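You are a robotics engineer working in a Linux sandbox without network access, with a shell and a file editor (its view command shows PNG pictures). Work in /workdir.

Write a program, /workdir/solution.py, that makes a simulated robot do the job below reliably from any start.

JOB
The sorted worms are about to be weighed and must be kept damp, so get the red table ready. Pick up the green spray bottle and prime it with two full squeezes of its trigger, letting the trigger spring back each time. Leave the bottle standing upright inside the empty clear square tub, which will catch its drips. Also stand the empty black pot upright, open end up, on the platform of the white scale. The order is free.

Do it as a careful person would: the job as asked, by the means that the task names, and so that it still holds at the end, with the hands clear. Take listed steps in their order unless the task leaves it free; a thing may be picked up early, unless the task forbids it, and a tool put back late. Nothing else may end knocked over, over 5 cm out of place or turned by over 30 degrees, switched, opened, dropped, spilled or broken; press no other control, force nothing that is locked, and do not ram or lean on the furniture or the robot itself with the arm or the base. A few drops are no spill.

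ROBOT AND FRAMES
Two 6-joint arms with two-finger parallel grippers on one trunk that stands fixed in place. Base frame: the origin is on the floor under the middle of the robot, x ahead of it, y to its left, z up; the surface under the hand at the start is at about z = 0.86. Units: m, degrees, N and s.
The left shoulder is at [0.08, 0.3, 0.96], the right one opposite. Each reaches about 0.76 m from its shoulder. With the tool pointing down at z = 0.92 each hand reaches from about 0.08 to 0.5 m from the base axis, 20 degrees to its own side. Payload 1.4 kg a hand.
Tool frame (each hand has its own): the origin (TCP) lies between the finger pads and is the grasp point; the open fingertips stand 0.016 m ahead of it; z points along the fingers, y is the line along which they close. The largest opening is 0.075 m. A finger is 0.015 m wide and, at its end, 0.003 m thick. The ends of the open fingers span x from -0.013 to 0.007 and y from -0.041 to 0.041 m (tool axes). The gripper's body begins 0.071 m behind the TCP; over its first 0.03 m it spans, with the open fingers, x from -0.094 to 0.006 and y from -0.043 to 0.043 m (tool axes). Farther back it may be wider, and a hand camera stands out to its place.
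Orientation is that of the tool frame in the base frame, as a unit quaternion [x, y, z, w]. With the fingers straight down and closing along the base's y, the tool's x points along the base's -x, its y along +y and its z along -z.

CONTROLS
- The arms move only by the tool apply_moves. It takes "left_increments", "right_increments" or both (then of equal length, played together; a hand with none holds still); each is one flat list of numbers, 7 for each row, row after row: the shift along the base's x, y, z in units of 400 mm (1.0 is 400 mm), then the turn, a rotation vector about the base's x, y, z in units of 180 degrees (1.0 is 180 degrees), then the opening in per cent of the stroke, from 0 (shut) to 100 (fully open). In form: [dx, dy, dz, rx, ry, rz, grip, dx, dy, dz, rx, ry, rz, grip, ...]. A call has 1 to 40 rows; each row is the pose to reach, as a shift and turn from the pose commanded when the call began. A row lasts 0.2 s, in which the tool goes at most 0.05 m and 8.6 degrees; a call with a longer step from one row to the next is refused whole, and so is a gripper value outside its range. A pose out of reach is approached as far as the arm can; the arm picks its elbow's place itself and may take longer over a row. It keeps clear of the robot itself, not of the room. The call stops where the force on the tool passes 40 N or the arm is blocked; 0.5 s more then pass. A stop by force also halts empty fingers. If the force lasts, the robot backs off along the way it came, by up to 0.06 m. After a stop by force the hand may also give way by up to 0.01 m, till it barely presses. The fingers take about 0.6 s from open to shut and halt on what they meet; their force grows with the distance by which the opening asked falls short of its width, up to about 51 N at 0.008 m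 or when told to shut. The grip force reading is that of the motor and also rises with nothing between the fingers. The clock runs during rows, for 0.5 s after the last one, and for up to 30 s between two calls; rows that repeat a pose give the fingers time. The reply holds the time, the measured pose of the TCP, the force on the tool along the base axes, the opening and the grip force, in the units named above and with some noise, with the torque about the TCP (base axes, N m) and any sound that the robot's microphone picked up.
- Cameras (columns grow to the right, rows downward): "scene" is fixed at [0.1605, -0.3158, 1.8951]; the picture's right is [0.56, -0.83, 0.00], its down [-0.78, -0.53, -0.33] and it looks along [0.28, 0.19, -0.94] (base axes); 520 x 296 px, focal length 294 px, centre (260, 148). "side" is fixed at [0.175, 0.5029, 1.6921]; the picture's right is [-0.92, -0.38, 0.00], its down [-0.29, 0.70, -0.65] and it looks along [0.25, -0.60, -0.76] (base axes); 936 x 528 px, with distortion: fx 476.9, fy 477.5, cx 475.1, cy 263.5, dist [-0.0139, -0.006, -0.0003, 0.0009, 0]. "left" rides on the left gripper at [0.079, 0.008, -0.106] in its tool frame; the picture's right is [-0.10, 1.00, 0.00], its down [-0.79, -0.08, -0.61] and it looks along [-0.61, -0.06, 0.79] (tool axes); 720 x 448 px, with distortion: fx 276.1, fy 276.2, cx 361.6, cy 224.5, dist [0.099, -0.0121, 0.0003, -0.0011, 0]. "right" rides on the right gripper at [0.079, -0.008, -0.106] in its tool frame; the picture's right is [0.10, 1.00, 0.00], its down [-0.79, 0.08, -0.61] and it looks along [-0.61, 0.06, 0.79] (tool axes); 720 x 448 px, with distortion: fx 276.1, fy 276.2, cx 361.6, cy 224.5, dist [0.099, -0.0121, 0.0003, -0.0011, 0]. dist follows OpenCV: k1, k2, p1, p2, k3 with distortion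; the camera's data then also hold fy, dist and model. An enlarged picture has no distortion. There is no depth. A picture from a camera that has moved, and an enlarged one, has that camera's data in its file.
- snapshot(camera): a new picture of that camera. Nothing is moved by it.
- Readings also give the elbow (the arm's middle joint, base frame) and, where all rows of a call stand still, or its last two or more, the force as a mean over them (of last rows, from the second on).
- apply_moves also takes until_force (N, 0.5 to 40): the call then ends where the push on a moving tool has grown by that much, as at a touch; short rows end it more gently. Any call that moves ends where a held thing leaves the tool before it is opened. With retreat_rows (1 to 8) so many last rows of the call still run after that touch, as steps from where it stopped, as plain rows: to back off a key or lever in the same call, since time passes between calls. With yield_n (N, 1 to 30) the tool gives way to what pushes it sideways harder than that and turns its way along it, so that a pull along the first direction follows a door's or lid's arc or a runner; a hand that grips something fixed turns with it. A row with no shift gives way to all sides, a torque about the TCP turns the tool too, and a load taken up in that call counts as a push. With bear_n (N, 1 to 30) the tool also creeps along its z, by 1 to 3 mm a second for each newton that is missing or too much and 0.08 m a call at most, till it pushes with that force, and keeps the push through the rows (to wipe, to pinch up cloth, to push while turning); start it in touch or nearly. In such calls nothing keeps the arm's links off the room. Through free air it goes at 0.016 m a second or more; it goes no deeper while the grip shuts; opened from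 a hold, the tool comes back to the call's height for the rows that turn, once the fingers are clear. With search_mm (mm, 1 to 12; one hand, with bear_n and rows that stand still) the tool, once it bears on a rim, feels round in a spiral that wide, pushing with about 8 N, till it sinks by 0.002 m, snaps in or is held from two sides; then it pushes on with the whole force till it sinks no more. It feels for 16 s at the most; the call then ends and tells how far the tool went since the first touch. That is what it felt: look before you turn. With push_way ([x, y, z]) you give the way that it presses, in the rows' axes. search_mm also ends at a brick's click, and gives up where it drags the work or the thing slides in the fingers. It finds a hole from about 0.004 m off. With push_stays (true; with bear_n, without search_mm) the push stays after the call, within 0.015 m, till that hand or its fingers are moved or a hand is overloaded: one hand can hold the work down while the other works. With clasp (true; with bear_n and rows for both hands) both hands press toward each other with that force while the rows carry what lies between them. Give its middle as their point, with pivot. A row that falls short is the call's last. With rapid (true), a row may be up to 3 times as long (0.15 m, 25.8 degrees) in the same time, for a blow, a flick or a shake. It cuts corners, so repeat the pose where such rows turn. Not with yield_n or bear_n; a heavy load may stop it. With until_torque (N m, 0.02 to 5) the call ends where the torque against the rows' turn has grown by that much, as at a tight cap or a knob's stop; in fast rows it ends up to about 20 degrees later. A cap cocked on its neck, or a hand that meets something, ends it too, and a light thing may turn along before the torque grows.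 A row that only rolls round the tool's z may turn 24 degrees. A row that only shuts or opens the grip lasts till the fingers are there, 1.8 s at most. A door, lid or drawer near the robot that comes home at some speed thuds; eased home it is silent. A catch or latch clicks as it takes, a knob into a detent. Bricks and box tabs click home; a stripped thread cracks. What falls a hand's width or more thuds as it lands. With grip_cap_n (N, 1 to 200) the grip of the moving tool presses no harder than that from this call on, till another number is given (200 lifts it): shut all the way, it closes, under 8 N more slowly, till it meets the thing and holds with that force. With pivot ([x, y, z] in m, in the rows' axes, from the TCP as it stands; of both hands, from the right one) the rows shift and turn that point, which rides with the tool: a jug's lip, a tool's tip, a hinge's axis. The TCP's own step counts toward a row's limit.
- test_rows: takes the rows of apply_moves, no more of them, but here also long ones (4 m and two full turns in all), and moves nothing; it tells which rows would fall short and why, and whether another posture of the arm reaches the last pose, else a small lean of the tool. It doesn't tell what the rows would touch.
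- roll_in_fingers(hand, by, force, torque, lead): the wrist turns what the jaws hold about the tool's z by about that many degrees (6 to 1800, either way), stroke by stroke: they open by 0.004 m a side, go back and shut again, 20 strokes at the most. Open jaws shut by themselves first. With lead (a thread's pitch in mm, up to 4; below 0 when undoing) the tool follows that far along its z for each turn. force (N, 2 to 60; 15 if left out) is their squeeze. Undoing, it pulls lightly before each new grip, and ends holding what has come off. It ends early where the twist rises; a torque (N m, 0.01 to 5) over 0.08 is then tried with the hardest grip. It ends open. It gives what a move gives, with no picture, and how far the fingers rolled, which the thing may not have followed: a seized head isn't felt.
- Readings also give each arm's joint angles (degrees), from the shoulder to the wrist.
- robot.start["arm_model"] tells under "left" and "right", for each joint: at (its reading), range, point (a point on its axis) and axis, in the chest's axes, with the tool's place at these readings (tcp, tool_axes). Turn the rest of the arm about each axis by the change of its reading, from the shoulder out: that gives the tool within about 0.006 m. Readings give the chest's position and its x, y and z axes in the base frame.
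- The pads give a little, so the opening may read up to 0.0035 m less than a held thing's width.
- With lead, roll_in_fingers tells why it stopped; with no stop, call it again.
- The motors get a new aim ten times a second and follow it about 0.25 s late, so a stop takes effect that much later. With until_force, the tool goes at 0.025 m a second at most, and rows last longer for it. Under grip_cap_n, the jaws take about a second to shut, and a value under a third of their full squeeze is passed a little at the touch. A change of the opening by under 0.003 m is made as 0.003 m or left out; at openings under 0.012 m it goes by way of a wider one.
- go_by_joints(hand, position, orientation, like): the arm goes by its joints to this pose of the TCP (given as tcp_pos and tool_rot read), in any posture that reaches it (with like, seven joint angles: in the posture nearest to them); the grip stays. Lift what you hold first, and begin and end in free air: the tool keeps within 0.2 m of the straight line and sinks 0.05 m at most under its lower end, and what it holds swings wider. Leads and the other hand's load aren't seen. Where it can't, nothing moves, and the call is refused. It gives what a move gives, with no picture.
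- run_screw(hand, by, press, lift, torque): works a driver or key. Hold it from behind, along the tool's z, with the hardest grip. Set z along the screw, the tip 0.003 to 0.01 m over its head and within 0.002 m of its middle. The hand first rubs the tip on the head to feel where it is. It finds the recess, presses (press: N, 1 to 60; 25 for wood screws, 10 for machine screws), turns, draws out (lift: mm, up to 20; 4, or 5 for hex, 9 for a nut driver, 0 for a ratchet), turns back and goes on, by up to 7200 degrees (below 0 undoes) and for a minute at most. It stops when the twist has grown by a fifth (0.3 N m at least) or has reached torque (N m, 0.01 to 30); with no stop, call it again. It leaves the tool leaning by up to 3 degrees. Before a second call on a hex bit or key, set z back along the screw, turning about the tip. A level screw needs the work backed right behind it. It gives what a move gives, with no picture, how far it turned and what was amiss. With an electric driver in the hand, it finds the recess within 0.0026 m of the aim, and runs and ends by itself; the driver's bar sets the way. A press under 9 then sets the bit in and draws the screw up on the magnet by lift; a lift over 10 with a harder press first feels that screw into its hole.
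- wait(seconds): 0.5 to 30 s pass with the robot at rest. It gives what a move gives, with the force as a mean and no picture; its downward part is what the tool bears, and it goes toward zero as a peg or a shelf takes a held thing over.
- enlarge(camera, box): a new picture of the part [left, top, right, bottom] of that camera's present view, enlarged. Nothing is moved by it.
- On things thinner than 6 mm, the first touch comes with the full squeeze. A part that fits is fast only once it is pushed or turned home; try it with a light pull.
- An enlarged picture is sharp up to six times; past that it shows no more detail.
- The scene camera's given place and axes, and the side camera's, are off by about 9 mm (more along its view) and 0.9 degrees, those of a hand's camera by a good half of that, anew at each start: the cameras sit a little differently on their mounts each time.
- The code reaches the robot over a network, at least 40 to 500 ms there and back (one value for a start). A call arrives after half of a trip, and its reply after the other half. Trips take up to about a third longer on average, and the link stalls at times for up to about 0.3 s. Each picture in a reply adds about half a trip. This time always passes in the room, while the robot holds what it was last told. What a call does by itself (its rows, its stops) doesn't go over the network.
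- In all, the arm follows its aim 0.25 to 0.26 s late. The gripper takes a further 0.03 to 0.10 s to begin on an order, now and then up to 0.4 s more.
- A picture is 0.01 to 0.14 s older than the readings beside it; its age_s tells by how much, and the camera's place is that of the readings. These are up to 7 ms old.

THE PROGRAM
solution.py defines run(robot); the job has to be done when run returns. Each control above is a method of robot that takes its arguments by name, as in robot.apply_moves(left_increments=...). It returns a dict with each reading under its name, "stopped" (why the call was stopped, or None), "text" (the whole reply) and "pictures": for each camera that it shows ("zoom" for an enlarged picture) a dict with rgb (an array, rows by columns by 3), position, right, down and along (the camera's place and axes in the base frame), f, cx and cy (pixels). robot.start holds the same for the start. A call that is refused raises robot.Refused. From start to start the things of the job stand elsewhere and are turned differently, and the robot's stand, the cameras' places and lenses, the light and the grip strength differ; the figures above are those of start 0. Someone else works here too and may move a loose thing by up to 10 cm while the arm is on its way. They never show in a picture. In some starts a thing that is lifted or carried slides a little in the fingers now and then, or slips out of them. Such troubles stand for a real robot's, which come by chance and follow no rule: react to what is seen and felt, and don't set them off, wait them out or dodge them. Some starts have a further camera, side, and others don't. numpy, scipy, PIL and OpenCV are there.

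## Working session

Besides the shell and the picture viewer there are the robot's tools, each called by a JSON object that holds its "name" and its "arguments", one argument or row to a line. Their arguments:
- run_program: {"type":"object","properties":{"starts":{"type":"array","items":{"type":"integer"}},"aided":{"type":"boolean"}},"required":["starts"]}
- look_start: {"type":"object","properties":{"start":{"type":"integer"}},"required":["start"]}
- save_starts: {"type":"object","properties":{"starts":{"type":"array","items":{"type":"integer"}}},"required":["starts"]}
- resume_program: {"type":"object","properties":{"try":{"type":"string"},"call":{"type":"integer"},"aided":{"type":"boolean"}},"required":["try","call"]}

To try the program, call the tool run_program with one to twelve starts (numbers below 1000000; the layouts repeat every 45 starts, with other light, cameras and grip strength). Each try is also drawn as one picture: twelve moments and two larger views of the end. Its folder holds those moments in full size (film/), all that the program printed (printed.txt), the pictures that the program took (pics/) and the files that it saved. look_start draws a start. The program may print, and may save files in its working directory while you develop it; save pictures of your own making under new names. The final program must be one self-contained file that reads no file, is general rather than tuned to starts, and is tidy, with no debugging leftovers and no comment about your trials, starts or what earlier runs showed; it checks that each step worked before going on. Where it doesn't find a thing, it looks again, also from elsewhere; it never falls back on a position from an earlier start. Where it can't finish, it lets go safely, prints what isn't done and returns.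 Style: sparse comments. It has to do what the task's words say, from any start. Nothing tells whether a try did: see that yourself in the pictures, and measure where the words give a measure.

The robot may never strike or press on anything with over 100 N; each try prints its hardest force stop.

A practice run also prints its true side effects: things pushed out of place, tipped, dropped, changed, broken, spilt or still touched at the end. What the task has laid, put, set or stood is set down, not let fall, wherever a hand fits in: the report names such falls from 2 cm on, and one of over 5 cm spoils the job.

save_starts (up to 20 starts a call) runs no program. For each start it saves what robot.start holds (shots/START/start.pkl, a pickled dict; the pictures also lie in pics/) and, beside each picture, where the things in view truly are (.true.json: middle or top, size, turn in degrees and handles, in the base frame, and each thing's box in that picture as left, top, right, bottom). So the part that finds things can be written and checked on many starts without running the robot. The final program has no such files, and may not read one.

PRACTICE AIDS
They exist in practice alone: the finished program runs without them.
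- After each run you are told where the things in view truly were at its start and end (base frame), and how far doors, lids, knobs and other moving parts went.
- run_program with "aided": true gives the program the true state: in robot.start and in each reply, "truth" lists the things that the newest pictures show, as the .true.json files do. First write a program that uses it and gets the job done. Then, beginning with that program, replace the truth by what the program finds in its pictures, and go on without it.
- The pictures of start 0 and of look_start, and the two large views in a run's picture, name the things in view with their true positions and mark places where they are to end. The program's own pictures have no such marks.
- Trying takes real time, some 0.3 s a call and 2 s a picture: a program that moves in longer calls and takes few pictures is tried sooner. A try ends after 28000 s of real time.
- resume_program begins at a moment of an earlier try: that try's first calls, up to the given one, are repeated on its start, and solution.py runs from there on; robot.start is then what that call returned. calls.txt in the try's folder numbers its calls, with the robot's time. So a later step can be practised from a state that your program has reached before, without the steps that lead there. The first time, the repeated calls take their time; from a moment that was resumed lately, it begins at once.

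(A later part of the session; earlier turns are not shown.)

```bash
cd /workdir && cat src/c_shapes.py src/d_arm.py
```

```text
# ---------------------------------------------------------------- the things

def ring(z, half_x, half_y=None, power=2.0, count=32):
    a = np.linspace(0, 2 * np.pi, count, endpoint=False)
    x, y = (np.sign(w) * np.abs(w) ** (2 / power) for w in (np.cos(a), np.sin(a)))
    return np.column_stack([half_x * x, (half_y or half_x) * y, np.full(count, z)])


def rounded(z, half_x, half_y, radius, centre=(0, 0)):
    a = np.radians([90 * corner + 22.5 * k for corner in range(4) for k in range(5)])
    signs = np.repeat([[1, 1], [-1, 1], [-1, -1], [1, -1]], 5, axis=0)
    flat = signs * [half_x - radius, half_y - radius] + radius * np.column_stack([np.cos(a), np.sin(a)])
    return np.column_stack([flat + centre, np.full(20, z)])


def slab(profile, half):
    """A side profile of (x, z) in mm, given a thickness."""
    return np.array([[x, side * half, z] for x, z in profile for side in (-1, 1)]) / 1000


def stack(*layers):
    return np.vstack(layers)


def closed(loop):
    return np.vstack([loop, loop[:1]])


# The bottle's origin is under its neck, with the nozzle along +x.
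BOTTLE = Shape([
    (stack(ring(0.003, 0.0376, 0.0244, 2.9), ring(0.008, 0.040, 0.0244, 2.9), ring(0.077, 0.040, 0.0244, 2.9),
           ring(0.0877, 0.0376, 0.023, 2.6), ring(0.1337, 0.0146)), GREEN),
    (stack(ring(0.125, 0.0132, count=16), ring(0.1616, 0.0132, count=16)), GREEN),
    (stack(ring(0.1616, 0.0163), ring(0.18, 0.0163)), ORANGE),
    (stack(ring(0.18, 0.011, count=16), ring(0.193, 0.011, count=16)), ORANGE),
    (slab([(44, 203.3), (43, 223.4), (-22.4, 220), (-31.5, 213.4), (-15.7, 191.8), (12.2, 194)], 11.3), WHITE),
    (slab([(-31.5, 213.4), (-39.4, 184.4), (-33.3, 180.8), (-15.7, 191.8)], 11.2), WHITE),
    (slab([(44, 205.8), (57.6, 205.8), (57.6, 220.6), (44, 220.6)], 7.4), ORANGE),
    (slab([(40.2, 201), (31.3, 201), (39.8, 173.3), (46.7, 173.3)], 6.3), ORANGE),
    (slab([(39.8, 173.3), (46.7, 173.3), (43.5, 155), (38.6, 155)], 6.3), ORANGE)])

POT_HEIGHT, POT_RADIUS = 0.1523, 0.0648
POT = Shape([(stack(ring(0.0, 0.0494, count=48), ring(0.1417, 0.0601, count=48)), DARK),
             (stack(ring(0.1417, POT_RADIUS, count=48), ring(POT_HEIGHT, POT_RADIUS, count=48)), DARK)])
POT_CLOSE = Shape(POT.parts, [(closed(ring(z, POT_RADIUS, count=48)), ANY) for z in (0.1417, POT_HEIGHT)])

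# The scale's origin is under the middle of its body, with the keys toward -y.
PLATFORM = np.array([0.0, 0.023, 0.029])
SCALE = Shape([(stack(*(rounded(z, 0.1043, 0.096, 0.0066) for z in (0.0075, 0.0195))), WHITE),
               (stack(*(rounded(z, 0.1015, 0.0693, 0.0035, PLATFORM[:2]) for z in (0.0195, PLATFORM[2]))), WHITE)],
              [(closed(ring(0.023, 0.010) + [x, -0.0683, 0]), ANY) for x in (-0.0802, 0.0802)]
              + [(closed(rounded(0.0225, 0.0338, 0.0146, 0.001, (0, -0.0702))), ANY)])

TUB_HEIGHT, TUB_FLOOR = 0.079, 0.004
TUB = Shape(lines=[(closed(rounded(0.0774, 0.0934, 0.0934, 0.031)), WIRE),
                   (closed(rounded(0.0026, 0.076, 0.076, 0.0244)), WIRE)])

# The open left gripper's outline as its camera sees it, in mm of the tool frame; the right one is its mirror image.
FINGER_OUTLINE = (
    [(-44.8, -37.5, -37.1), (-17.5, -37.5, 3.5), (-5.4, -37.5, 16.4), (4.7, -37.5, 16.3), (6.8, -39.1, 14.2),
     (7.1, -43.6, -12.7), (7.7, -60.3, -54.4), (7.7, -60.4, -62.2), (-25.0, -60.0, -62.5)],
    [(-27.0, 61.4, -69.1), (5.3, 61.3, -69.1), (7.5, 59.4, -50.2), (7.5, 44.1, -13.4), (6.8, 39.7, 13.7),
     (5.9, 37.5, 14.9), (-4.0, 37.5, 15.0), (-15.2, 37.5, 3.0), (-35.0, 37.6, -28.5)],
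    [(8.5, 34.9, -64.2), (7.8, 4.9, -64.0)])


# ---------------------------------------------------------------- the arms

class Setback(Exception):
    """A step did not work out and has to be planned anew."""


# Spheres (x, y, z, radius) in the tool frame: wrist motor, camera and its rod, rail, open fingers.
HAND_BALLS = np.array(
    [[-0.044, 0, -0.125, 0.04], [0.079, 0, -0.115, 0.022], [0.04, 0, -0.115, 0.012], [0.01, 0, -0.115, 0.012]]
    + [[x, y, -0.083, 0.03] for x in (-0.018, -0.07) for y in (-0.035, 0.035)]
    + [[x, side * 0.037, z, r] for side in (-1, 1)
       for x, z, r in ((-0.003, 0.005, 0.012), (-0.012, -0.018, 0.021), (-0.022, -0.045, 0.03))])
NO_BALLS = np.zeros((0, 4))
STROKE = 0.075
GIVE = np.degrees(1 / np.array([80, 80, 10]))  # degrees per N m of shoulder, elbow and wrist


def placed(T, balls):
    return np.column_stack([apply(T, balls[:, :3]), balls[:, 3]])


def clearance(balls, blocks):
    """The least gap between spheres and upright blocks (pose, half x, half y, rounding, height)."""
    gaps = [1.0]
    for T, half_x, half_y, rounding, height in blocks:
        local = apply(inv(T), balls[:, :3])
        flat = norm(np.maximum(np.abs(local[:, :2]) - [half_x, half_y], 0), axis=1) - rounding
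        above = local[:, 2] - height
        outside = np.hypot(np.maximum(flat, 0), np.maximum(above, 0)) + np.minimum(np.maximum(flat, above), 0)
        gaps.append((outside - balls[:, 3]).min())
    return min(gaps)


def spacing(a, b):
    return (norm(a[:, None, :3] - b[:, :3], axis=2) - a[:, None, 3] - b[:, 3]).min(initial=1.0)


def heading_of(T):
    return bearing(T[:, 1]) - 90


def backed(T, distance):
    """The pose drawn back level, against its heading."""
    return shifted(T, -distance * spin('z', heading_of(T))[:, 0])


class Arm:
    """One arm: its kinematics, its moves and its camera."""

    def __init__(self, robot, hand):
        self.robot, self.hand, self.side = robot, hand, 1 if hand == 'left' else -1
        start = robot.start
        model, chest = start['arm_model'][hand], frame(start['chest position'], np.array(start['chest axes']).T)
        points, tcp, axes = apply(chest, model['point']), apply(chest, model['tcp']), np.array(model['tool_axes'])
        wrist = points[6] + axes[2] * ((points[5] - points[6]) @ axes[2])
        upper, fore = points[3] - points[1], points[4] - points[3]
        self.base = np.r_[points[0, :2], points[1, 2]]
        self.shoulder = norm(points[1, :2] - points[0, :2])
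        self.links = np.array([norm(upper), norm(fore), norm(wrist - points[4])])
        self.tool = axes @ (tcp - wrist)
        bend = np.degrees(np.arccos(upper @ fore / norm(upper) / norm(fore))) - model['at'][3]
        spans = np.array(model['range'])
        self.limits = np.array([[-140, 140], spans[1], [0, spans[3, 1] + bend], spans[4] - bend, spans[5] - 90, spans[6]])
        self.read(start)
        self.aim = self.goal = self.pose
        self.grip, self.trim, self.at_work, self.misses, self.calibrated = 100, np.zeros(6), None, [], False
        self.unload()
        picture = start['pictures'][hand]
        self.mount, self.mount_error = inv(self.pose) @ camera_pose(picture), np.eye(4)
        self.field = 0.85 * np.array([picture['cx'], picture['cy']]) / picture['f']
        self.home = self.stance(80, 0.18, 30)

    def read(self, reply):
        self.pose = frame(reply[self.hand + '_tcp_pos'], Rotation.from_quat(reply[self.hand + '_tool_rot']).as_matrix())
        self.opening, self.force = reply[self.hand + '_opening'], np.array(reply[self.hand + '_ft_force'])

    def joints(self, T):
        """The joint angles for a pose, and the room left to the nearest limit (degrees, or mm of reach)."""
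        upper, fore, last = self.links
        wrist = apply(T, -self.tool) - self.base
        swing = bearing(wrist)
        along = spin('z', -swing) @ T[:3, 2]
        yaw, lean = np.arcsin(np.clip(along[1], -1, 1)), np.arctan2(along[0], along[2])
        lean += 2 * np.pi * (lean < -1)
        out, up = norm(wrist[:2]) - self.shoulder - last * np.sin(lean), wrist[2] - last * np.cos(lean)
        stretch = np.hypot(out, up)
        elbow = np.arccos(np.clip((stretch ** 2 - upper ** 2 - fore ** 2) / (2 * upper * fore), -1, 1))
        lift = np.arctan2(out, up) - np.arctan2(fore * np.sin(elbow), upper + fore * np.cos(elbow))
        q = np.r_[swing, np.degrees([lift, elbow, lean - lift - elbow, yaw]), 0]
        q[5] = bearing((spin('z', swing) @ spin('y', np.degrees(lean)) @ spin('x', -q[4])).T @ T[:3, 0])
        room = np.minimum(q - self.limits[:, 0], self.limits[:, 1] - q)
        room[2] = min((upper + fore - stretch) * 1000, self.limits[2, 1] - q[2])
        return q, room.min()

    def skeleton(self, q):
        """Shoulder, elbow and the two wrist joints."""
        leans = np.radians(np.cumsum(q[1:4]))
        steps = np.column_stack([np.sin(leans), np.zeros(3), np.cos(leans)]) * self.links[:, None]
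        return np.cumsum(np.vstack([[self.shoulder, 0, 0], steps]), axis=0) @ spin('z', q[0]).T + self.base

    def room(self, *poses):
        return min(self.joints(T)[1] for T in poses)

    def within_reach(self, T):
        """The nearest pose that the joints allow."""
        q, room = self.joints(T)
        if room >= 1.5:
            return T
        if q[2] < 15:
            inward = (self.base - self.skeleton(q)[2]) * [1, 1, 0.3]
            for _ in range(150):
                T = shifted(T, 0.001 * inward / norm(inward))
                q = self.joints(T)[0]
                if q[2] > 9:
                    break
        return self.tool_at(q)

    def tool_at(self, q):
        q = np.clip(q, self.limits[:, 0] + 1.5, self.limits[:, 1] - 1.5)
        R = spin('z', q[0]) @ spin('y', q[1:4].sum()) @ spin('x', -q[4]) @ spin('z', q[5])
        return frame(self.skeleton(q)[3] + R @ self.tool, R)

    def sag(self, T):
        """The degrees by which shoulder, elbow and wrist give for each newton of load."""
        q = self.joints(T)[0]
        return GIVE * ((T[:3, 3] - self.skeleton(q)[:3]) @ spin('z', q[0])[:, 0])

    def braced(self, T, weight):
        """The aim from which the soft joints sag to a pose under a weight."""
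        T = self.within_reach(T)
        return self.tool_at(self.joints(T)[0] - np.r_[0, weight * self.sag(T), 0, 0])

    def burden(self, T, weight):
        """The cost of resting at a pose with a weight; an arm whose wrist sags too far counts as blocked."""
        sag = weight * self.sag(T)[2]
        return np.inf if sag > 7 else ramp(sag, 5.5, 7) ** 2

    def stance(self, swing, height, pitch):
        return frame(self.base + spin('z', swing * self.side) @ [0.32, 0, height], pointing(swing * self.side, pitch))

    def balls(self, T):
        q = self.joints(T)[0]
        bones = self.skeleton(q)
        links = [bones[i] + (bones[i + 1] - bones[i]) * t
                 for i, shares in enumerate(((0.2, 0.45, 0.7), (0, 0.25, 0.5, 0.75), (0, 1))) for t in shares]
        motor = bones[3] + 0.06 * spin('z', q[0]) @ spin('y', q[1:4].sum() - 90) @ UP
        return np.vstack([np.column_stack([links + [motor], np.full(10, 0.045)]), placed(T, HAND_BALLS)])

    def gap(self, T, blocks, others=NO_BALLS, table=TABLE):
        """The least gap from the arm to the blocks, the table, the lamps overhead and other spheres."""
        balls = self.balls(T)
        overhead = np.hypot(np.maximum(0.55 - balls[:, 0], 0), np.maximum(1.36 - balls[:, 2], 0)) - balls[:, 3]
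        return min((balls[:, 2] - balls[:, 3]).min() - table, overhead.min(), clearance(balls, blocks), spacing(balls, others))

    def sees(self, T, points):
        """The share of the points that the hand's camera has in view."""
        local = apply(inv(T @ self.mount), points)
        return (np.abs(local[:, :2]) < self.field * local[:, 2:]).all(1).mean()

    def play(self, poses, step=0.012, weight=None):
        """Eases through poses by about step a row; another weight is taken up or handed over on the first leg."""
        marks = [self.goal] + poses
        weights = [self.weight] + [self.weight if weight is None else weight] * len(poses)
        changes = [offset(A, B) for A, B in zip(marks, marks[1:])]
        lengths = np.cumsum([0] + [max(norm(change[:3]), 0.28 * norm(change[3:]), 1.5 * step * abs(gain)) + 1e-6
                                   for change, gain in zip(changes, np.diff(weights))])
        count = min(int(lengths[-1] / step) + 1, 36 if len(self.load) else 120)
        speeds = np.convolve(np.ones(count), np.ones(min(count + 1, 5 if len(self.load) else 3)))
        rows = [self.aim]
        for length in np.cumsum(speeds) / speeds.sum() * lengths[-1]:
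            at = np.interp(length, lengths, range(len(marks)))
            i = min(int(at), len(changes) - 1)
            T = moved(moved(marks[i], changes[i] * (at - i)), self.trim)
            start, change = rows[-1], offset(rows[-1], self.braced(T, np.interp(length, lengths, weights)))
            parts = int(max(norm(change[:3]) / 0.045, np.degrees(norm(change[3:])) / 8)) + 1
            rows += [moved(start, change * (k + 1) / parts) for k in range(parts)]
        self.goal, self.weight = poses[-1], weights[-1]
        for i in range(1, len(rows), 40):
            self.send(rows[i:i + 40])

    def send(self, rows):
        numbers = [[*(offset(self.aim, T) / np.repeat([0.4, np.pi], 3)), self.grip] for T in rows]
        try:
            reply = self.robot.apply_moves(**{self.hand + '_increments': np.ravel(numbers).tolist()})
        except self.robot.Refused as refusal:
            self.regain()
            raise Setback(f'a move was refused: {refusal}') from None
        self.read(reply)
        LOG(self, rows, reply)
        self.aim = rows[-1]
        if reply['stopped']:
            if 'left the tool' in reply['stopped']:
                self.unload()
            self.regain()
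            raise Setback(reply['stopped'])
        return reply

    def unload(self):
        self.load, self.weight = NO_BALLS, 0.0

    def regain(self):
        """A stop leaves the robot's aim unknown, so it is set anew."""
        self.goal, self.trim, self.aim = self.pose, np.zeros(6), self.braced(self.pose, self.weight)
        with suppress(self.robot.Refused):
            self.read(self.robot.go_by_joints(hand=self.hand, position=self.aim[:3, 3].tolist(),
                                              orientation=Rotation.from_matrix(self.aim[:3, :3]).as_quat().tolist()))

        self.grip = 100 * opening / STROKE
        return self.send([self.aim] * 3)

    def settle(self, T, within=0.002):
        """Goes straight to a pose and trims the aim until the readings agree with it; gives the distance left."""
        goal = self.within_reach(T)
        self.play([goal])
        for _ in range(8):
            error = offset(self.pose, goal)
            trim = self.trim + error * np.repeat([0.9, 0.6], 3)
            if norm(error[:3]) < within and np.degrees(norm(error[3:])) < 1.5 or norm(trim[:3]) > 0.035:
                break
            self.trim = trim
            self.play([goal])
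        return norm(offset(self.pose, T)[:3])

    def arc(self, A, B):
        """Poses from A to B that swing about the arm's base and turn about the vertical."""
        ends = []
        for T in (A, B):
            v = T[:3, 3] - self.base
            ends.append(np.array([norm(v[:2]), bearing(v), v[2], bearing(v) + wrap(heading_of(T) - bearing(v))]))
        rest = spin('z', -ends[0][3]) @ A[:3, :3]
        change = to_rotvec(spin('z', -ends[1][3]) @ B[:3, :3] @ rest.T)
        dr, db, dz, dh = ends[1] - ends[0]
        length = norm([dr, np.radians(db) * max(ends[0][0], ends[1][0]), dz])
        count = int(max(length, 0.28 * np.hypot(np.radians(dh), norm(change))) / 0.025) + 1
        poses = []
        for t in np.arange(1, count + 1) / count:
            radius, swing, height, heading = ends[0] + (ends[1] - ends[0]) * t
            poses.append(frame(self.base + spin('z', swing) @ [radius, 0, height], spin('z', heading) @ from_rotvec(change * t) @ rest))
        return poses

    def raised(self, T, z, inward):
        """The pose lifted to a height and drawn in toward the base, as far as it takes to reach it."""
        out = (T[:3, 3] - self.base) * [1, 1, 0]
        for pull in np.arange(inward, norm(out) - 0.24, 0.02).tolist() + [norm(out) - 0.3]:
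            via = shifted(T, max(z - T[2, 3], 0) * UP - pull * out / norm(out))
            if self.room(via) > 3:
                return via
        return shifted(T, max(z - T[2, 3], 0) * UP)

    def waypoints(self, start, goal, loaded, level):
        """The straight way to a pose, then ways round the side (with a load) and over the top."""
        yield [start, goal]
        if loaded:
            straight = self.arc(start, goal)
            across = np.cross(UP, goal[:3, 3] - start[:3, 3] + 1e-6)
            for by, share in itertools.product((0.03, -0.03, 0.06, -0.06, 0.1, -0.1), (0.25, 0.5, 0.75)):
                yield [start, shifted(straight[int(share * len(straight))], by * across / norm(across)), goal]
            for rise, share in itertools.product(() if level else (0, 0.03, 0.06, 0.1), (0, 0.3, 0.6)):
                foot, z = straight[int(share * len(straight))] if share else start, max(start[2, 3], goal[2, 3]) + rise
                foot = shifted(foot, (start[2, 3] - foot[2, 3]) * UP)
                yield [start, foot, self.raised(foot, z, 0), self.raised(goal, z, 0), goal]
        for z, inward in itertools.product(() if level else (1.06, 1.12, 1.17, 1.22, 1.26), (0, 0.1)):
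            yield [start, self.raised(start, z, inward), self.raised(goal, z, inward), goal]

    def route(self, start, goal, blocks, load=NO_BALLS, others=NO_BALLS, level=False):
        """The clearest way between two poses that keeps a load low, or None."""
        def gap(T):
            return min(self.gap(T, blocks, others, 0 if level else TABLE), clearance(placed(T, load), blocks) if len(load) else 1)

        best, ends = (np.inf, None), (gap(start) - 0.004, gap(goal) - 0.004)
        for marks in self.waypoints(start, goal, len(load), level):
            wanted = [T for A, B in zip(marks, marks[1:]) for T in self.arc(A, B)]
            path = [self.within_reach(T) for T in wanted]
            if level and any(norm(offset(A, B)) > 0.03 for A, B in zip(wanted, path)):
                continue
            gaps = np.array([gap(T) for T in path])
            jumps = np.abs(np.diff([self.joints(T)[0] for T in [start] + path], axis=0)).max()
            tight = (np.maximum((0.035 if len(load) else 0.05) - gaps, 0) ** 2).sum() + 1e-3 * max(jumps - 15, 0)
            cost = tight + 2e-5 * len(path) + (len(load) > 0) * 1.5e-3 * sum(max(T[2, 3] - start[2, 3], 0) for T in path)
            steps = np.arange(len(path))
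            needed = np.minimum(ends[0] + 0.004 * steps, ends[1] + 0.004 * steps[::-1]).clip(None, 0.016 if len(load) else 0.01)
            if (gaps > needed).all() and cost < best[0]:
                best = cost, path
                if tight == 0 and (level or not len(load)):
                    break
        return best[1]

    def travel(self, goal, blocks, others=NO_BALLS, weight=None, level=False):
        """Goes to a pose by a clear way, first taking up a weight if one is given."""
        start = self.goal if level or weight in (None, self.weight) else shifted(self.goal, 0.012 * UP)
        path = self.route(start, goal, blocks, self.load, others, level)
        if path is None:
            raise Setback(f'the {self.hand} arm has no clear way')
        self.trim = np.zeros(6)
        self.play([start] + path + [goal], 0.014 if level else 0.02 if len(self.load) else 0.035, weight)

    def rise(self, blocks):
        """Lifts the hand from among the things along the clearest way."""
        def way(drift):
            marks = [self.goal]
            for z in np.arange(self.goal[2, 3] + 0.03, 1.13, 0.03):
                spot = self.goal[:3, 3] + drift * min(z - self.goal[2, 3], 0.1) + (z - self.goal[2, 3]) * UP
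                across = np.cross(UP, spot - self.base)
                leaning = (frame(spot, from_rotvec(-lean * across / norm(across)) @ self.goal[:3, :3]) for lean in np.arange(0, 1.4, 0.05))
                marks.append(next((T for T in leaning if self.room(T) > 3), marks[-1]))
            return marks[1:] or marks

        drifts = [np.zeros(3)] + [slope * spin('z', a)[:, 0] for slope in (0.2, 0.45) for a in range(0, 360, 45)]
        path = min(map(way, drifts), key=lambda poses: sum(max(0.04 - self.gap(T, blocks), 0) ** 2 for T in poses))
        self.play(path, 0.025)

    def lower(self, T):
        """Brings the load down from just above a pose until its support has taken the weight."""
        self.play([T], 0.005)
        self.play([shifted(T, -0.006 * UP)], 0.005, 0.0)
        for _ in range(6):
            DBG('lower', (self.goal[2, 3] - T[2, 3]) * 1000, offset(T, self.pose)[:3] * 1000, np.degrees(offset(T, self.pose)[3:]), self.force)
            if self.pose[2, 3] - self.goal[2, 3] > 0.014:
                break
            self.play([shifted(self.goal, -0.008 * UP)], 0.005)
        self.play([self.pose])

    def look(self):
        reply = self.robot.snapshot(camera=self.hand)
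        LOG(self, None, reply)
        picture = reply['pictures'][self.hand]
        self.pose = camera_pose(picture) @ inv(self.mount)
        view = View(picture, camera_pose(picture) @ self.mount_error)
        view.maps[WHITE][:] = 0.7  # against the room's walls, white tells nothing
        return view

    def calibrate(self):
        """Finds from the outline of its open fingers how the camera really sits."""
        views = [View(self.robot.start['pictures'][self.hand]), self.look()]
        for view in views:
            view.pose = np.eye(4)
        fingers = Shape(lines=[(apply(inv(self.mount), np.array(line) * [1, self.side, 1] / 1000), ANY) for line in FINGER_OUTLINE])
        starts = [frame(shift) for shift in grid(0.007, 0.007, (-0.012, 0, 0.012))]
        T, match = best_fit(fingers, views, starts, (0.004, 0.004, 0.008, 0.4, 0.4, 0.4), 0.006, np.eye(4))
        DBG('calibrate', self.hand, match, T[:3, 3] * 1000)
        self.mount_error, self.calibrated = inv(T) if match > 0.4 else np.eye(4), True
```

```bash
cd /workdir && cat src/e_plan.py src/f_eyes.py
```

```text
# ---------------------------------------------------------------- planning

# yaws and turns: the headings tried in a search and in a fit; match: the least that counts as seen;
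# blocks (x, half x, half y, rounding, height) stand for it as an obstacle, balls when it is carried.
Thing = namedtuple('Thing', 'shape yaws turns match weight blocks balls')
THINGS = {
    'bottle': Thing(BOTTLE, range(0, 360, 90), range(0, 360, 45), 0.36, 6.0,
                    [(0, 0.016, 0, 0.026, 0.135), (0.009, 0.036, 0, 0.014, 0.224)],
                    np.array([[x, 0, z, 0.026] for x in (-0.016, 0.016) for z in (0.024, 0.07)] + [[0.03, 0, 0.19, 0.03]])),
    'pot': Thing(POT, [0], [0], 0.33, 1.0, [(0, 0, 0, POT_RADIUS, POT_HEIGHT)],
                 np.array([[*p, 0.02] for z, r in ((0.018, 0.033), (0.08, 0.038), (0.14, 0.046)) for p in ring(z, r, count=8)])),
    'scale': Thing(SCALE, range(0, 90, 10), range(0, 360, 90), 0.45, None, [(0, 0.105, 0.096, 0, 0.03)], NO_BALLS),
    'tub': Thing(TUB, range(0, 90, 10), [0], 0.4, None, [(0, 0.064, 0.064, 0.032, TUB_HEIGHT)], NO_BALLS)}

# pose: the tool in the thing's frame; near and far: (back, up) of the places to look from; width: the opening when it holds.
Grasp = namedtuple('Grasp', 'pose opening cost near far width')


def head_grasps(angle):
    """The bottle's head by its sides, from behind (0) or from the front (180)."""
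    for pitch, cost in ((15, 0), (25, 0.2), (6, 0.5)) if angle == 0 else ((15, 0.3), (25, 0.2), (5, 0.5)):
        pose = frame((0.002 if angle == 0 else 0.01, 0, 0.205), pointing(angle, pitch))
        yield Grasp(pose, STROKE, cost, (0.08, 0.005), (0.17, 0.02), (0.015, 0.03))


def tail_grasps():
    """The back end of the head, for a bottle at the limit of reach."""
    for pitch in (5, -5):
        yield Grasp(frame((-0.02, 0, 0.205), pointing(0, pitch)), STROKE, 2.0, (0.07, 0.005), (0.15, 0.02), (0.015, 0.03))


def neck_grasps(angle):
    """The bottle's neck, with the fingers passing the trigger and the head's tail; at full reach, with their tips."""
    side = abs(angle)
    opening = STROKE if side > 140 or side < 50 else 0.052 if side < 95 else 0.042
    aside = np.sign(angle) * {110: 0.003, 120: 0.003, 130: 0.003, 150: -0.007, 160: -0.004}.get(side, 0)
    for pitch, short, cost in ((0, 0.005, 0.7 + 0.4 * (10 < side < 70)), (-9, 0.005, 0.8), (-3, 0.013, 4), (-9, 0.014, 4)):
        pose = frame((0, 0, 0.143), pointing(angle, pitch)) @ frame((0, aside, -short))
        cost += {110: 0.5, 120: 1.2, 130: 2.5, 140: np.inf, 150: 3.0, 160: 0.8}.get(side, 0)
        yield Grasp(pose, opening, cost, (0.08, 0), (0.17, 0.04), (0.018, 0.037))


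def rim_grasps():
    """The pot's rim, one finger inside and one outside."""
    for pitch, cost in ((45, 0), (32, 0.1), (22, 0.4), (16, 1.0)):
        depth = 0.02 if pitch > 20 else 0.016
        for angle, side in itertools.product(range(0, 360, 15), (-1, 1)):
            tip = frame((0.012, side * 0.06, POT_HEIGHT - depth), spin('x', -6 * side) @ pointing(0, pitch))
            yield Grasp(frame(R=spin('z', angle)) @ tip @ frame((-0.006, 0, -0.016)), 0.05, cost, (0.018, 0.046), (0.08, 0.07), (0.0015, 0.02))


ANGLES = range(-170, 181, 10)
HOLDS, NECKS = list(head_grasps(0)), {angle: list(neck_grasps(angle)) for angle in ANGLES}
GRASPS = {'bottle': sum(NECKS.values(), [*HOLDS, *head_grasps(180), *tail_grasps()]), 'pot': list(rim_grasps())}


def stand_off(T, by):
    return shifted(backed(T, by[0]), by[1] * UP)


def obstacles(where, *but):
    return [(T @ frame((x, 0, 0)), *size) for name, T in where.items() if name not in but for x, *size in THINGS[name].blocks]


def strain(arm, T, grasp, blocks):
    """The cost of taking or leaving a thing with the tool at T: infinite where that is out of reach or too tight."""
    if abs(wrap(heading_of(T) - bearing(T[:3, 3] - arm.base))) > 75 or arm.room(T) < 2:
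        return np.inf
    poses = T, stand_off(T, grasp.near)
    room, gap = arm.room(*poses), min(arm.gap(P, blocks) for P in poses)
    if room < 2 or gap < 0.005:
        return np.inf
    missed = sum(apart(T, miss) < 0.03 and norm(offset(T, miss)[3:]) < 0.25 for miss in arm.misses)
    return 3 * ramp(room, 14, 2) ** 2 + 3 * ramp(gap, 0.045, 0.008) ** 2 + 1.5 * missed


def ways_to_take(arms, where, name, grasps):
    """(cost, arm, grasp) for each possible grasp, cheapest first."""
    blocks = obstacles(where, name)
    ways = [(grasp.cost + strain(arm, where[name] @ grasp.pose, grasp, blocks), arm, grasp) for arm in arms for grasp in grasps]
    return sorted((way for way in ways if way[0] < np.inf), key=first)


def best_place(arm, name, grasp, held, where, targets, sliding, limit=np.inf):
    """The cheapest of the (cost, target) given, for a thing that lies at held in the tool frame; sliding is preferred."""
    options, tool, blocks, thing = [], inv(held), obstacles(where, name), THINGS[name]
    for cost, target in targets:
        if cost >= limit or len(options) >= 40 and cost > sorted(cost for cost, _ in options)[11]:
            break
        cost += strain(arm, target @ tool, grasp, blocks)
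        if cost < limit:
            options.append((cost, target))
    best = min([(limit, None)] + [(cost + arm.burden(T @ tool, thing.weight) + 5 * sliding, T) for cost, T in options], key=first)
    for cost, target in by_cost(options)[:12 * sliding]:
        if cost < best[0] and arm.route(where[name] @ tool, target @ tool, blocks, placed(held, thing.balls), level=True):
            return cost, target
    return best


def best_transfer(arms, where, name, targets, sliding):
    """The cheapest (cost, arm, grasp) that brings a thing to one of the targets."""
    best = np.inf, None, None
    for cost, arm, grasp in ways_to_take(arms, where, name, GRASPS[name]):
        more, target = best_place(arm, name, grasp, inv(grasp.pose), where, targets, sliding, best[0] - cost)
        if target is not None:
            best = cost + more, arm, grasp
    return best


def by_cost(options):
    return sorted(options, key=first)


def tub_targets(where):
    x, y = where['tub'][:2, 3]
    return [(0, standing(x, y, yaw, TABLE + TUB_FLOOR)) for yaw in range(-90, 91, 10)]


def platform_targets(where):
    """Poses for the pot; for a far scale it may be set on its near edge, leaning a little toward the robot."""
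    targets = []
    for x, y, lean in itertools.product((0, -0.02, 0.02, -0.035, 0.035), (0, -0.008, 0.008), (0, 5, 10)):
        spot = apply(where['scale'], PLATFORM + [x, y, 0])
        leaning = about(spot - [0.049, 0, 0], spin('y', -lean))
        targets += [(100 * abs(y) + 40 * abs(x) + 0.2 * lean, leaning @ standing(*spot[:2], yaw, spot[2])) for yaw in range(0, 360, 15)]
    return by_cost(targets)


def free_spots(where, name):
    """(cost, x, y) of places on the table with room for a thing, cheaper where it can slide straight there."""
    blocks, radius = obstacles(where, name), 0.042 if name == 'bottle' else POT_RADIUS
    here = where[name][:2, 3]
    for spot in [(x, y) for x in np.arange(0.48, 0.76, 0.03) for y in np.arange(-0.42 if x < 0.64 else -0.33, 0.4, 0.03)] + [here]:
        gap = clearance(np.array([[*spot, TABLE, radius]]), blocks)
        if gap > 0.012:
            way = clearance(np.array([[*point, TABLE, radius] for point in np.linspace(here, spot, 10)[1:]]), blocks)
            yield 2 * ramp(gap, 0.06, 0.012) ** 2 + 3 * ramp(way, 0.02, -0.03) + 2 * norm(here - spot), *spot


def turning_targets(right, where):
    """Places for the bottle, cheapest where the right hand can take its head from behind, at once or after more turns."""
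    targets, blocks, neck, offs = [], obstacles(where, 'bottle'), NECKS[0][0], np.array(ANGLES)
    angle_costs = np.array([[NECKS[-wrap(off - heading)][0].cost for off in offs] for heading in offs])
    for cost, x, y in by_cost(free_spots(where, 'bottle'))[:140]:
        out = np.array([x, y]) - right.base[:2]
        poses = [standing(x, y, bearing(out) + off) for off in offs]
        ready = np.array([min(hold.cost + strain(right, T @ hold.pose, hold, blocks) for hold in HOLDS) for T in poses])
        rest = np.where(ready < 2, ready + (offs / 60) ** 2, 14 + abs(offs) / 20 + 20 * max(norm(out) - 0.62, 0))
        sweep = np.array([strain(right, T @ neck.pose, neck, blocks) for T in poses])
        for _, i, j in itertools.product(range(2), *[np.flatnonzero(sweep < np.inf)] * 2):
            turn = 3 + angle_costs[i] + sweep[i] + 2 * sweep[min(i, j):max(i, j) + 1].max()
            rest = np.minimum(rest, turn + np.roll(rest, i - j))
        targets += zip(cost + rest, poses)
    return by_cost(targets)


def pinch_grasp(pitch):
    """One finger before the trigger and one behind the collar; its width is that with the trigger pressed home."""
    return Grasp(frame((0.015, 0.006, 0.152), pointing(-90, pitch)), STROKE, 0, (0.085, 0), (0.1, 0), (0.043, 0.054))


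def priming_place(left, right, held, where):
    """(cost, pose, pitch): a place for the bottle low over a flat spot that both hands reach, and the left hand's pitch."""
    blocks, best, tool = obstacles(where, 'bottle'), (np.inf, None, None), inv(held)
    spots = [(cost, (x, y, TABLE)) for cost, x, y in free_spots(where, 'bottle')]
    spots += [(4.5, apply(where['scale'], PLATFORM + [x, 0, 0])) for x in (0, -0.04, 0.04)]
    places = itertools.product(spots, (0.035, 0.06, 0.09, 0.12), range(-20, 101, 10), (-6, 0))
    for cost, spot, lift, yaw, pitch in by_cost((cost + 20 * lift + 0.1 * (pitch == 0), spot, lift, yaw, pitch)
                                                for (cost, spot), lift, yaw, pitch in places if norm(spot - left.base) < 0.78):
        if cost >= best[0]:
            break
        T = standing(*spot[:2], yaw, spot[2] + lift)
        hold, pinch = T @ tool, T @ pinch_grasp(pitch).pose
        cost += right.burden(hold, THINGS['bottle'].weight)
        room = cost < best[0] and min(right.room(hold), left.room(pinch, backed(pinch, 0.1)))
        cost += 2 * ramp(room, 22, 5) ** 2
        if room > 5 and cost < best[0]:
            gap = min(right.gap(hold, blocks), left.gap(pinch, blocks), left.gap(backed(pinch, 0.1), blocks))
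            cost += 4 * ramp(gap, 0.05, 0.015) ** 2
            if gap > 0.015 and cost < best[0]:
                best = cost, T, pitch
    return best

# ---------------------------------------------------------------- finding things

WORKSPACE = (0.25, -0.65), (0.95, 0.75)
FAR = 0.03, 0.03, 0.02, 4, 4, 12
NEAR = 0.01, 0.01, 0.008, 2, 2, 6
CLOSE = 0.004, 0.004, 0.004, 1.5, 1.5, 4
HELD = 0.004, 0.004, 0.007, 7, 7, 7
Sighting = namedtuple('Sighting', 'pose match lookout')


def track(view, name, expected, spread, pivot):
    """A thing's pose in a hand camera's picture, or None if it is not about where it is expected."""
    shape, centre = POT_CLOSE if name == 'pot' else THINGS[name].shape, apply(expected, pivot)
    shifts = grid(0.006 * round(spread[0] / 0.003), 0.006, 0.006 * np.arange(-4, 5)[abs(np.arange(-4, 5)) <= spread[2] / 0.003])
    guesses = []
    for lean in grid(14 * (spread is HELD), 7):
        T = about(centre, from_rotvec(np.radians(lean))) @ expected
        scores = scan(shape, view, T, shifts, 0.008)
        guesses += [(scores[index], shifted(T, shifts[index])) for index in np.argsort(-scores)[:300]]
    starts = [expected]
    for _, T in sorted(guesses, key=lambda guess: -guess[0])[:300]:
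        if len(starts) < 5 and all(norm(offset(T, other)[:3]) > 0.012 for other in starts):
            starts.append(T)
    T, match = best_fit(shape, [view], starts, spread, 0.008, expected, pivot)
    for _ in range(3):
        if name == 'bottle':
            around = [turned(T, a) for a in (0, -15, 15)]
        else:
            around = [shifted(T, shift) for shift in grid(0.014, 0.014, (-0.008, 0, 0.008))]
        before, (T, match) = match, max((T, match), best_fit(shape, [view], around, spread, 0.005, expected, pivot), key=lambda item: item[1])
        if match < before + 0.02:
            break
    SHOW('track', view, name, T, match, expected, spread, pivot)
    return T if match > 0.8 * THINGS[name].match else None


class Lookout:
    """A camera that overlooks the table. Its error shows as a shift, which a thing at a hand reveals."""

    def __init__(self, robot, camera):
        self.robot, self.camera, self.shift = robot, camera, np.zeros(3)
        self.view = View(robot.start['pictures'][camera])
        self.doubt, lean = {'scene': (0.024, 1), 'side': (0.015, 1)}.get(camera, (0.04, 5))
        self.on_table, self.in_detail = (0.02, 0.02, 0.003, lean - 0.7, lean - 0.7, 20), (0.02, 0.02, 0.012, lean, lean, 20)

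    def refresh(self):
        self.view = View(self.robot.snapshot(camera=self.camera)['pictures'][self.camera])

    def candidates(self, name, low, high, z):
        thing = THINGS[name]
        fits = [best_fit(thing.shape, [self.view], [turned(T, a) for a in thing.turns], self.on_table, 0.012)
                for T in likely_places(thing.shape, self.view, low, high, z, thing.yaws, 5)]
        return sorted((item for item in fits if item[1] > 0.7 * thing.match), key=lambda item: -item[1])

    def enlarged(self, point, radius):
        middle, half = self.view.project(point), radius / self.view.pixel(point)
        box = np.clip([middle - half, middle + half], 0, self.view.size).astype(int)
        if (box[1] - box[0]).min() < 16:
            return self.view
        return View(self.robot.enlarge(camera=self.camera, box=box.ravel().tolist())['pictures']['zoom'])

    def inspect(self, name, T):
        """A closer look at a thing that seems to stand at T."""
        thing = THINGS[name]
        view = self.enlarged(apply(T, thing.shape.middle), thing.shape.radius + 0.04)
        seen, match = best_fit(thing.shape, [view], [turned(T, a) for a in thing.turns], self.in_detail, 0.012)
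        SHOW(self.camera, view, name, seen, match, T)
        return on_level(view, thing.shape, seen, T[2, 3]), match

    def find(self, name, near=None, z=TABLE):
        """A sighting of a standing thing, sought near a pose or else on the whole table; None if it is not seen."""
        area = WORKSPACE if near is None else [near[:2, 3] - self.shift[:2] + side * 0.175 for side in (-1, 1)]
        best = Sighting(None, THINGS[name].match, self)
        for T, rough in self.candidates(name, *area, z)[:3]:
            if rough > best.match - 0.05 or best.pose is None:
                best = max(best, Sighting(*self.inspect(name, T), self), key=lambda sighting: sighting.match)
                if best.match > THINGS[name].match + 0.15:
                    break
        return None if best.pose is None else best

    def align(self, name, T):
        """Learns the shift from a thing whose pose a hand knows."""
        thing = THINGS[name]
        guess, shifts = shifted(T, -self.shift), grid(0.07, 0.007)
        guess = shifted(guess, shifts[scan(thing.shape, self.view, guess, shifts, 0.007).argmax()])
        view = self.enlarged(apply(guess, thing.shape.middle), thing.shape.radius + 0.04)
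        starts = [shifted(guess, shift) for shift in grid(0.01, 0.01)]
        seen, match = best_fit(thing.shape, [view], starts, (0.02, 0.02, 0.012, 3, 3, 6), 0.012, guess)
        SHOW(self.camera + ' align', view, name, seen, match, guess)
        if match > 0.85 * thing.match:
            ray = seen[:3, 3] - view.pose[:3, 3]
            self.shift = T[:3, 3] - seen[:3, 3] - ray * (T[2, 3] - seen[2, 3]) / ray[2]
            self.doubt = 0.004 * norm(ray) / abs(ray[2]) / match
            DBG('align', self.camera, name, match, self.shift * 1000)

    def confirms(self, name, T):
        """Whether a new picture still shows a thing at T."""
        self.refresh()
        seen, match = fit(THINGS[name].shape, [self.view], shifted(T, -self.shift), self.on_table, 0.012)
        SHOW(self.camera + ' confirm', self.view, name, seen, match, shifted(T, -self.shift))
        return match > THINGS[name].match and apart(shifted(seen, self.shift), T) < 0.015


def agreed(sightings):
    """One pose from the sightings of a thing: their mean where they agree, else the best match."""
    poses = [shifted(pose, lookout.shift) for pose, _, lookout in sightings]
    lead = poses[np.argmax([sighting.match for sighting in sightings])]
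    weights = [(apart(T, lead) < 0.08) / sighting.lookout.doubt ** 2 for T, sighting in zip(poses, sightings)]
    return frame(np.average([T[:3, 3] for T in poses], axis=0, weights=weights), lead[:3, :3])
```

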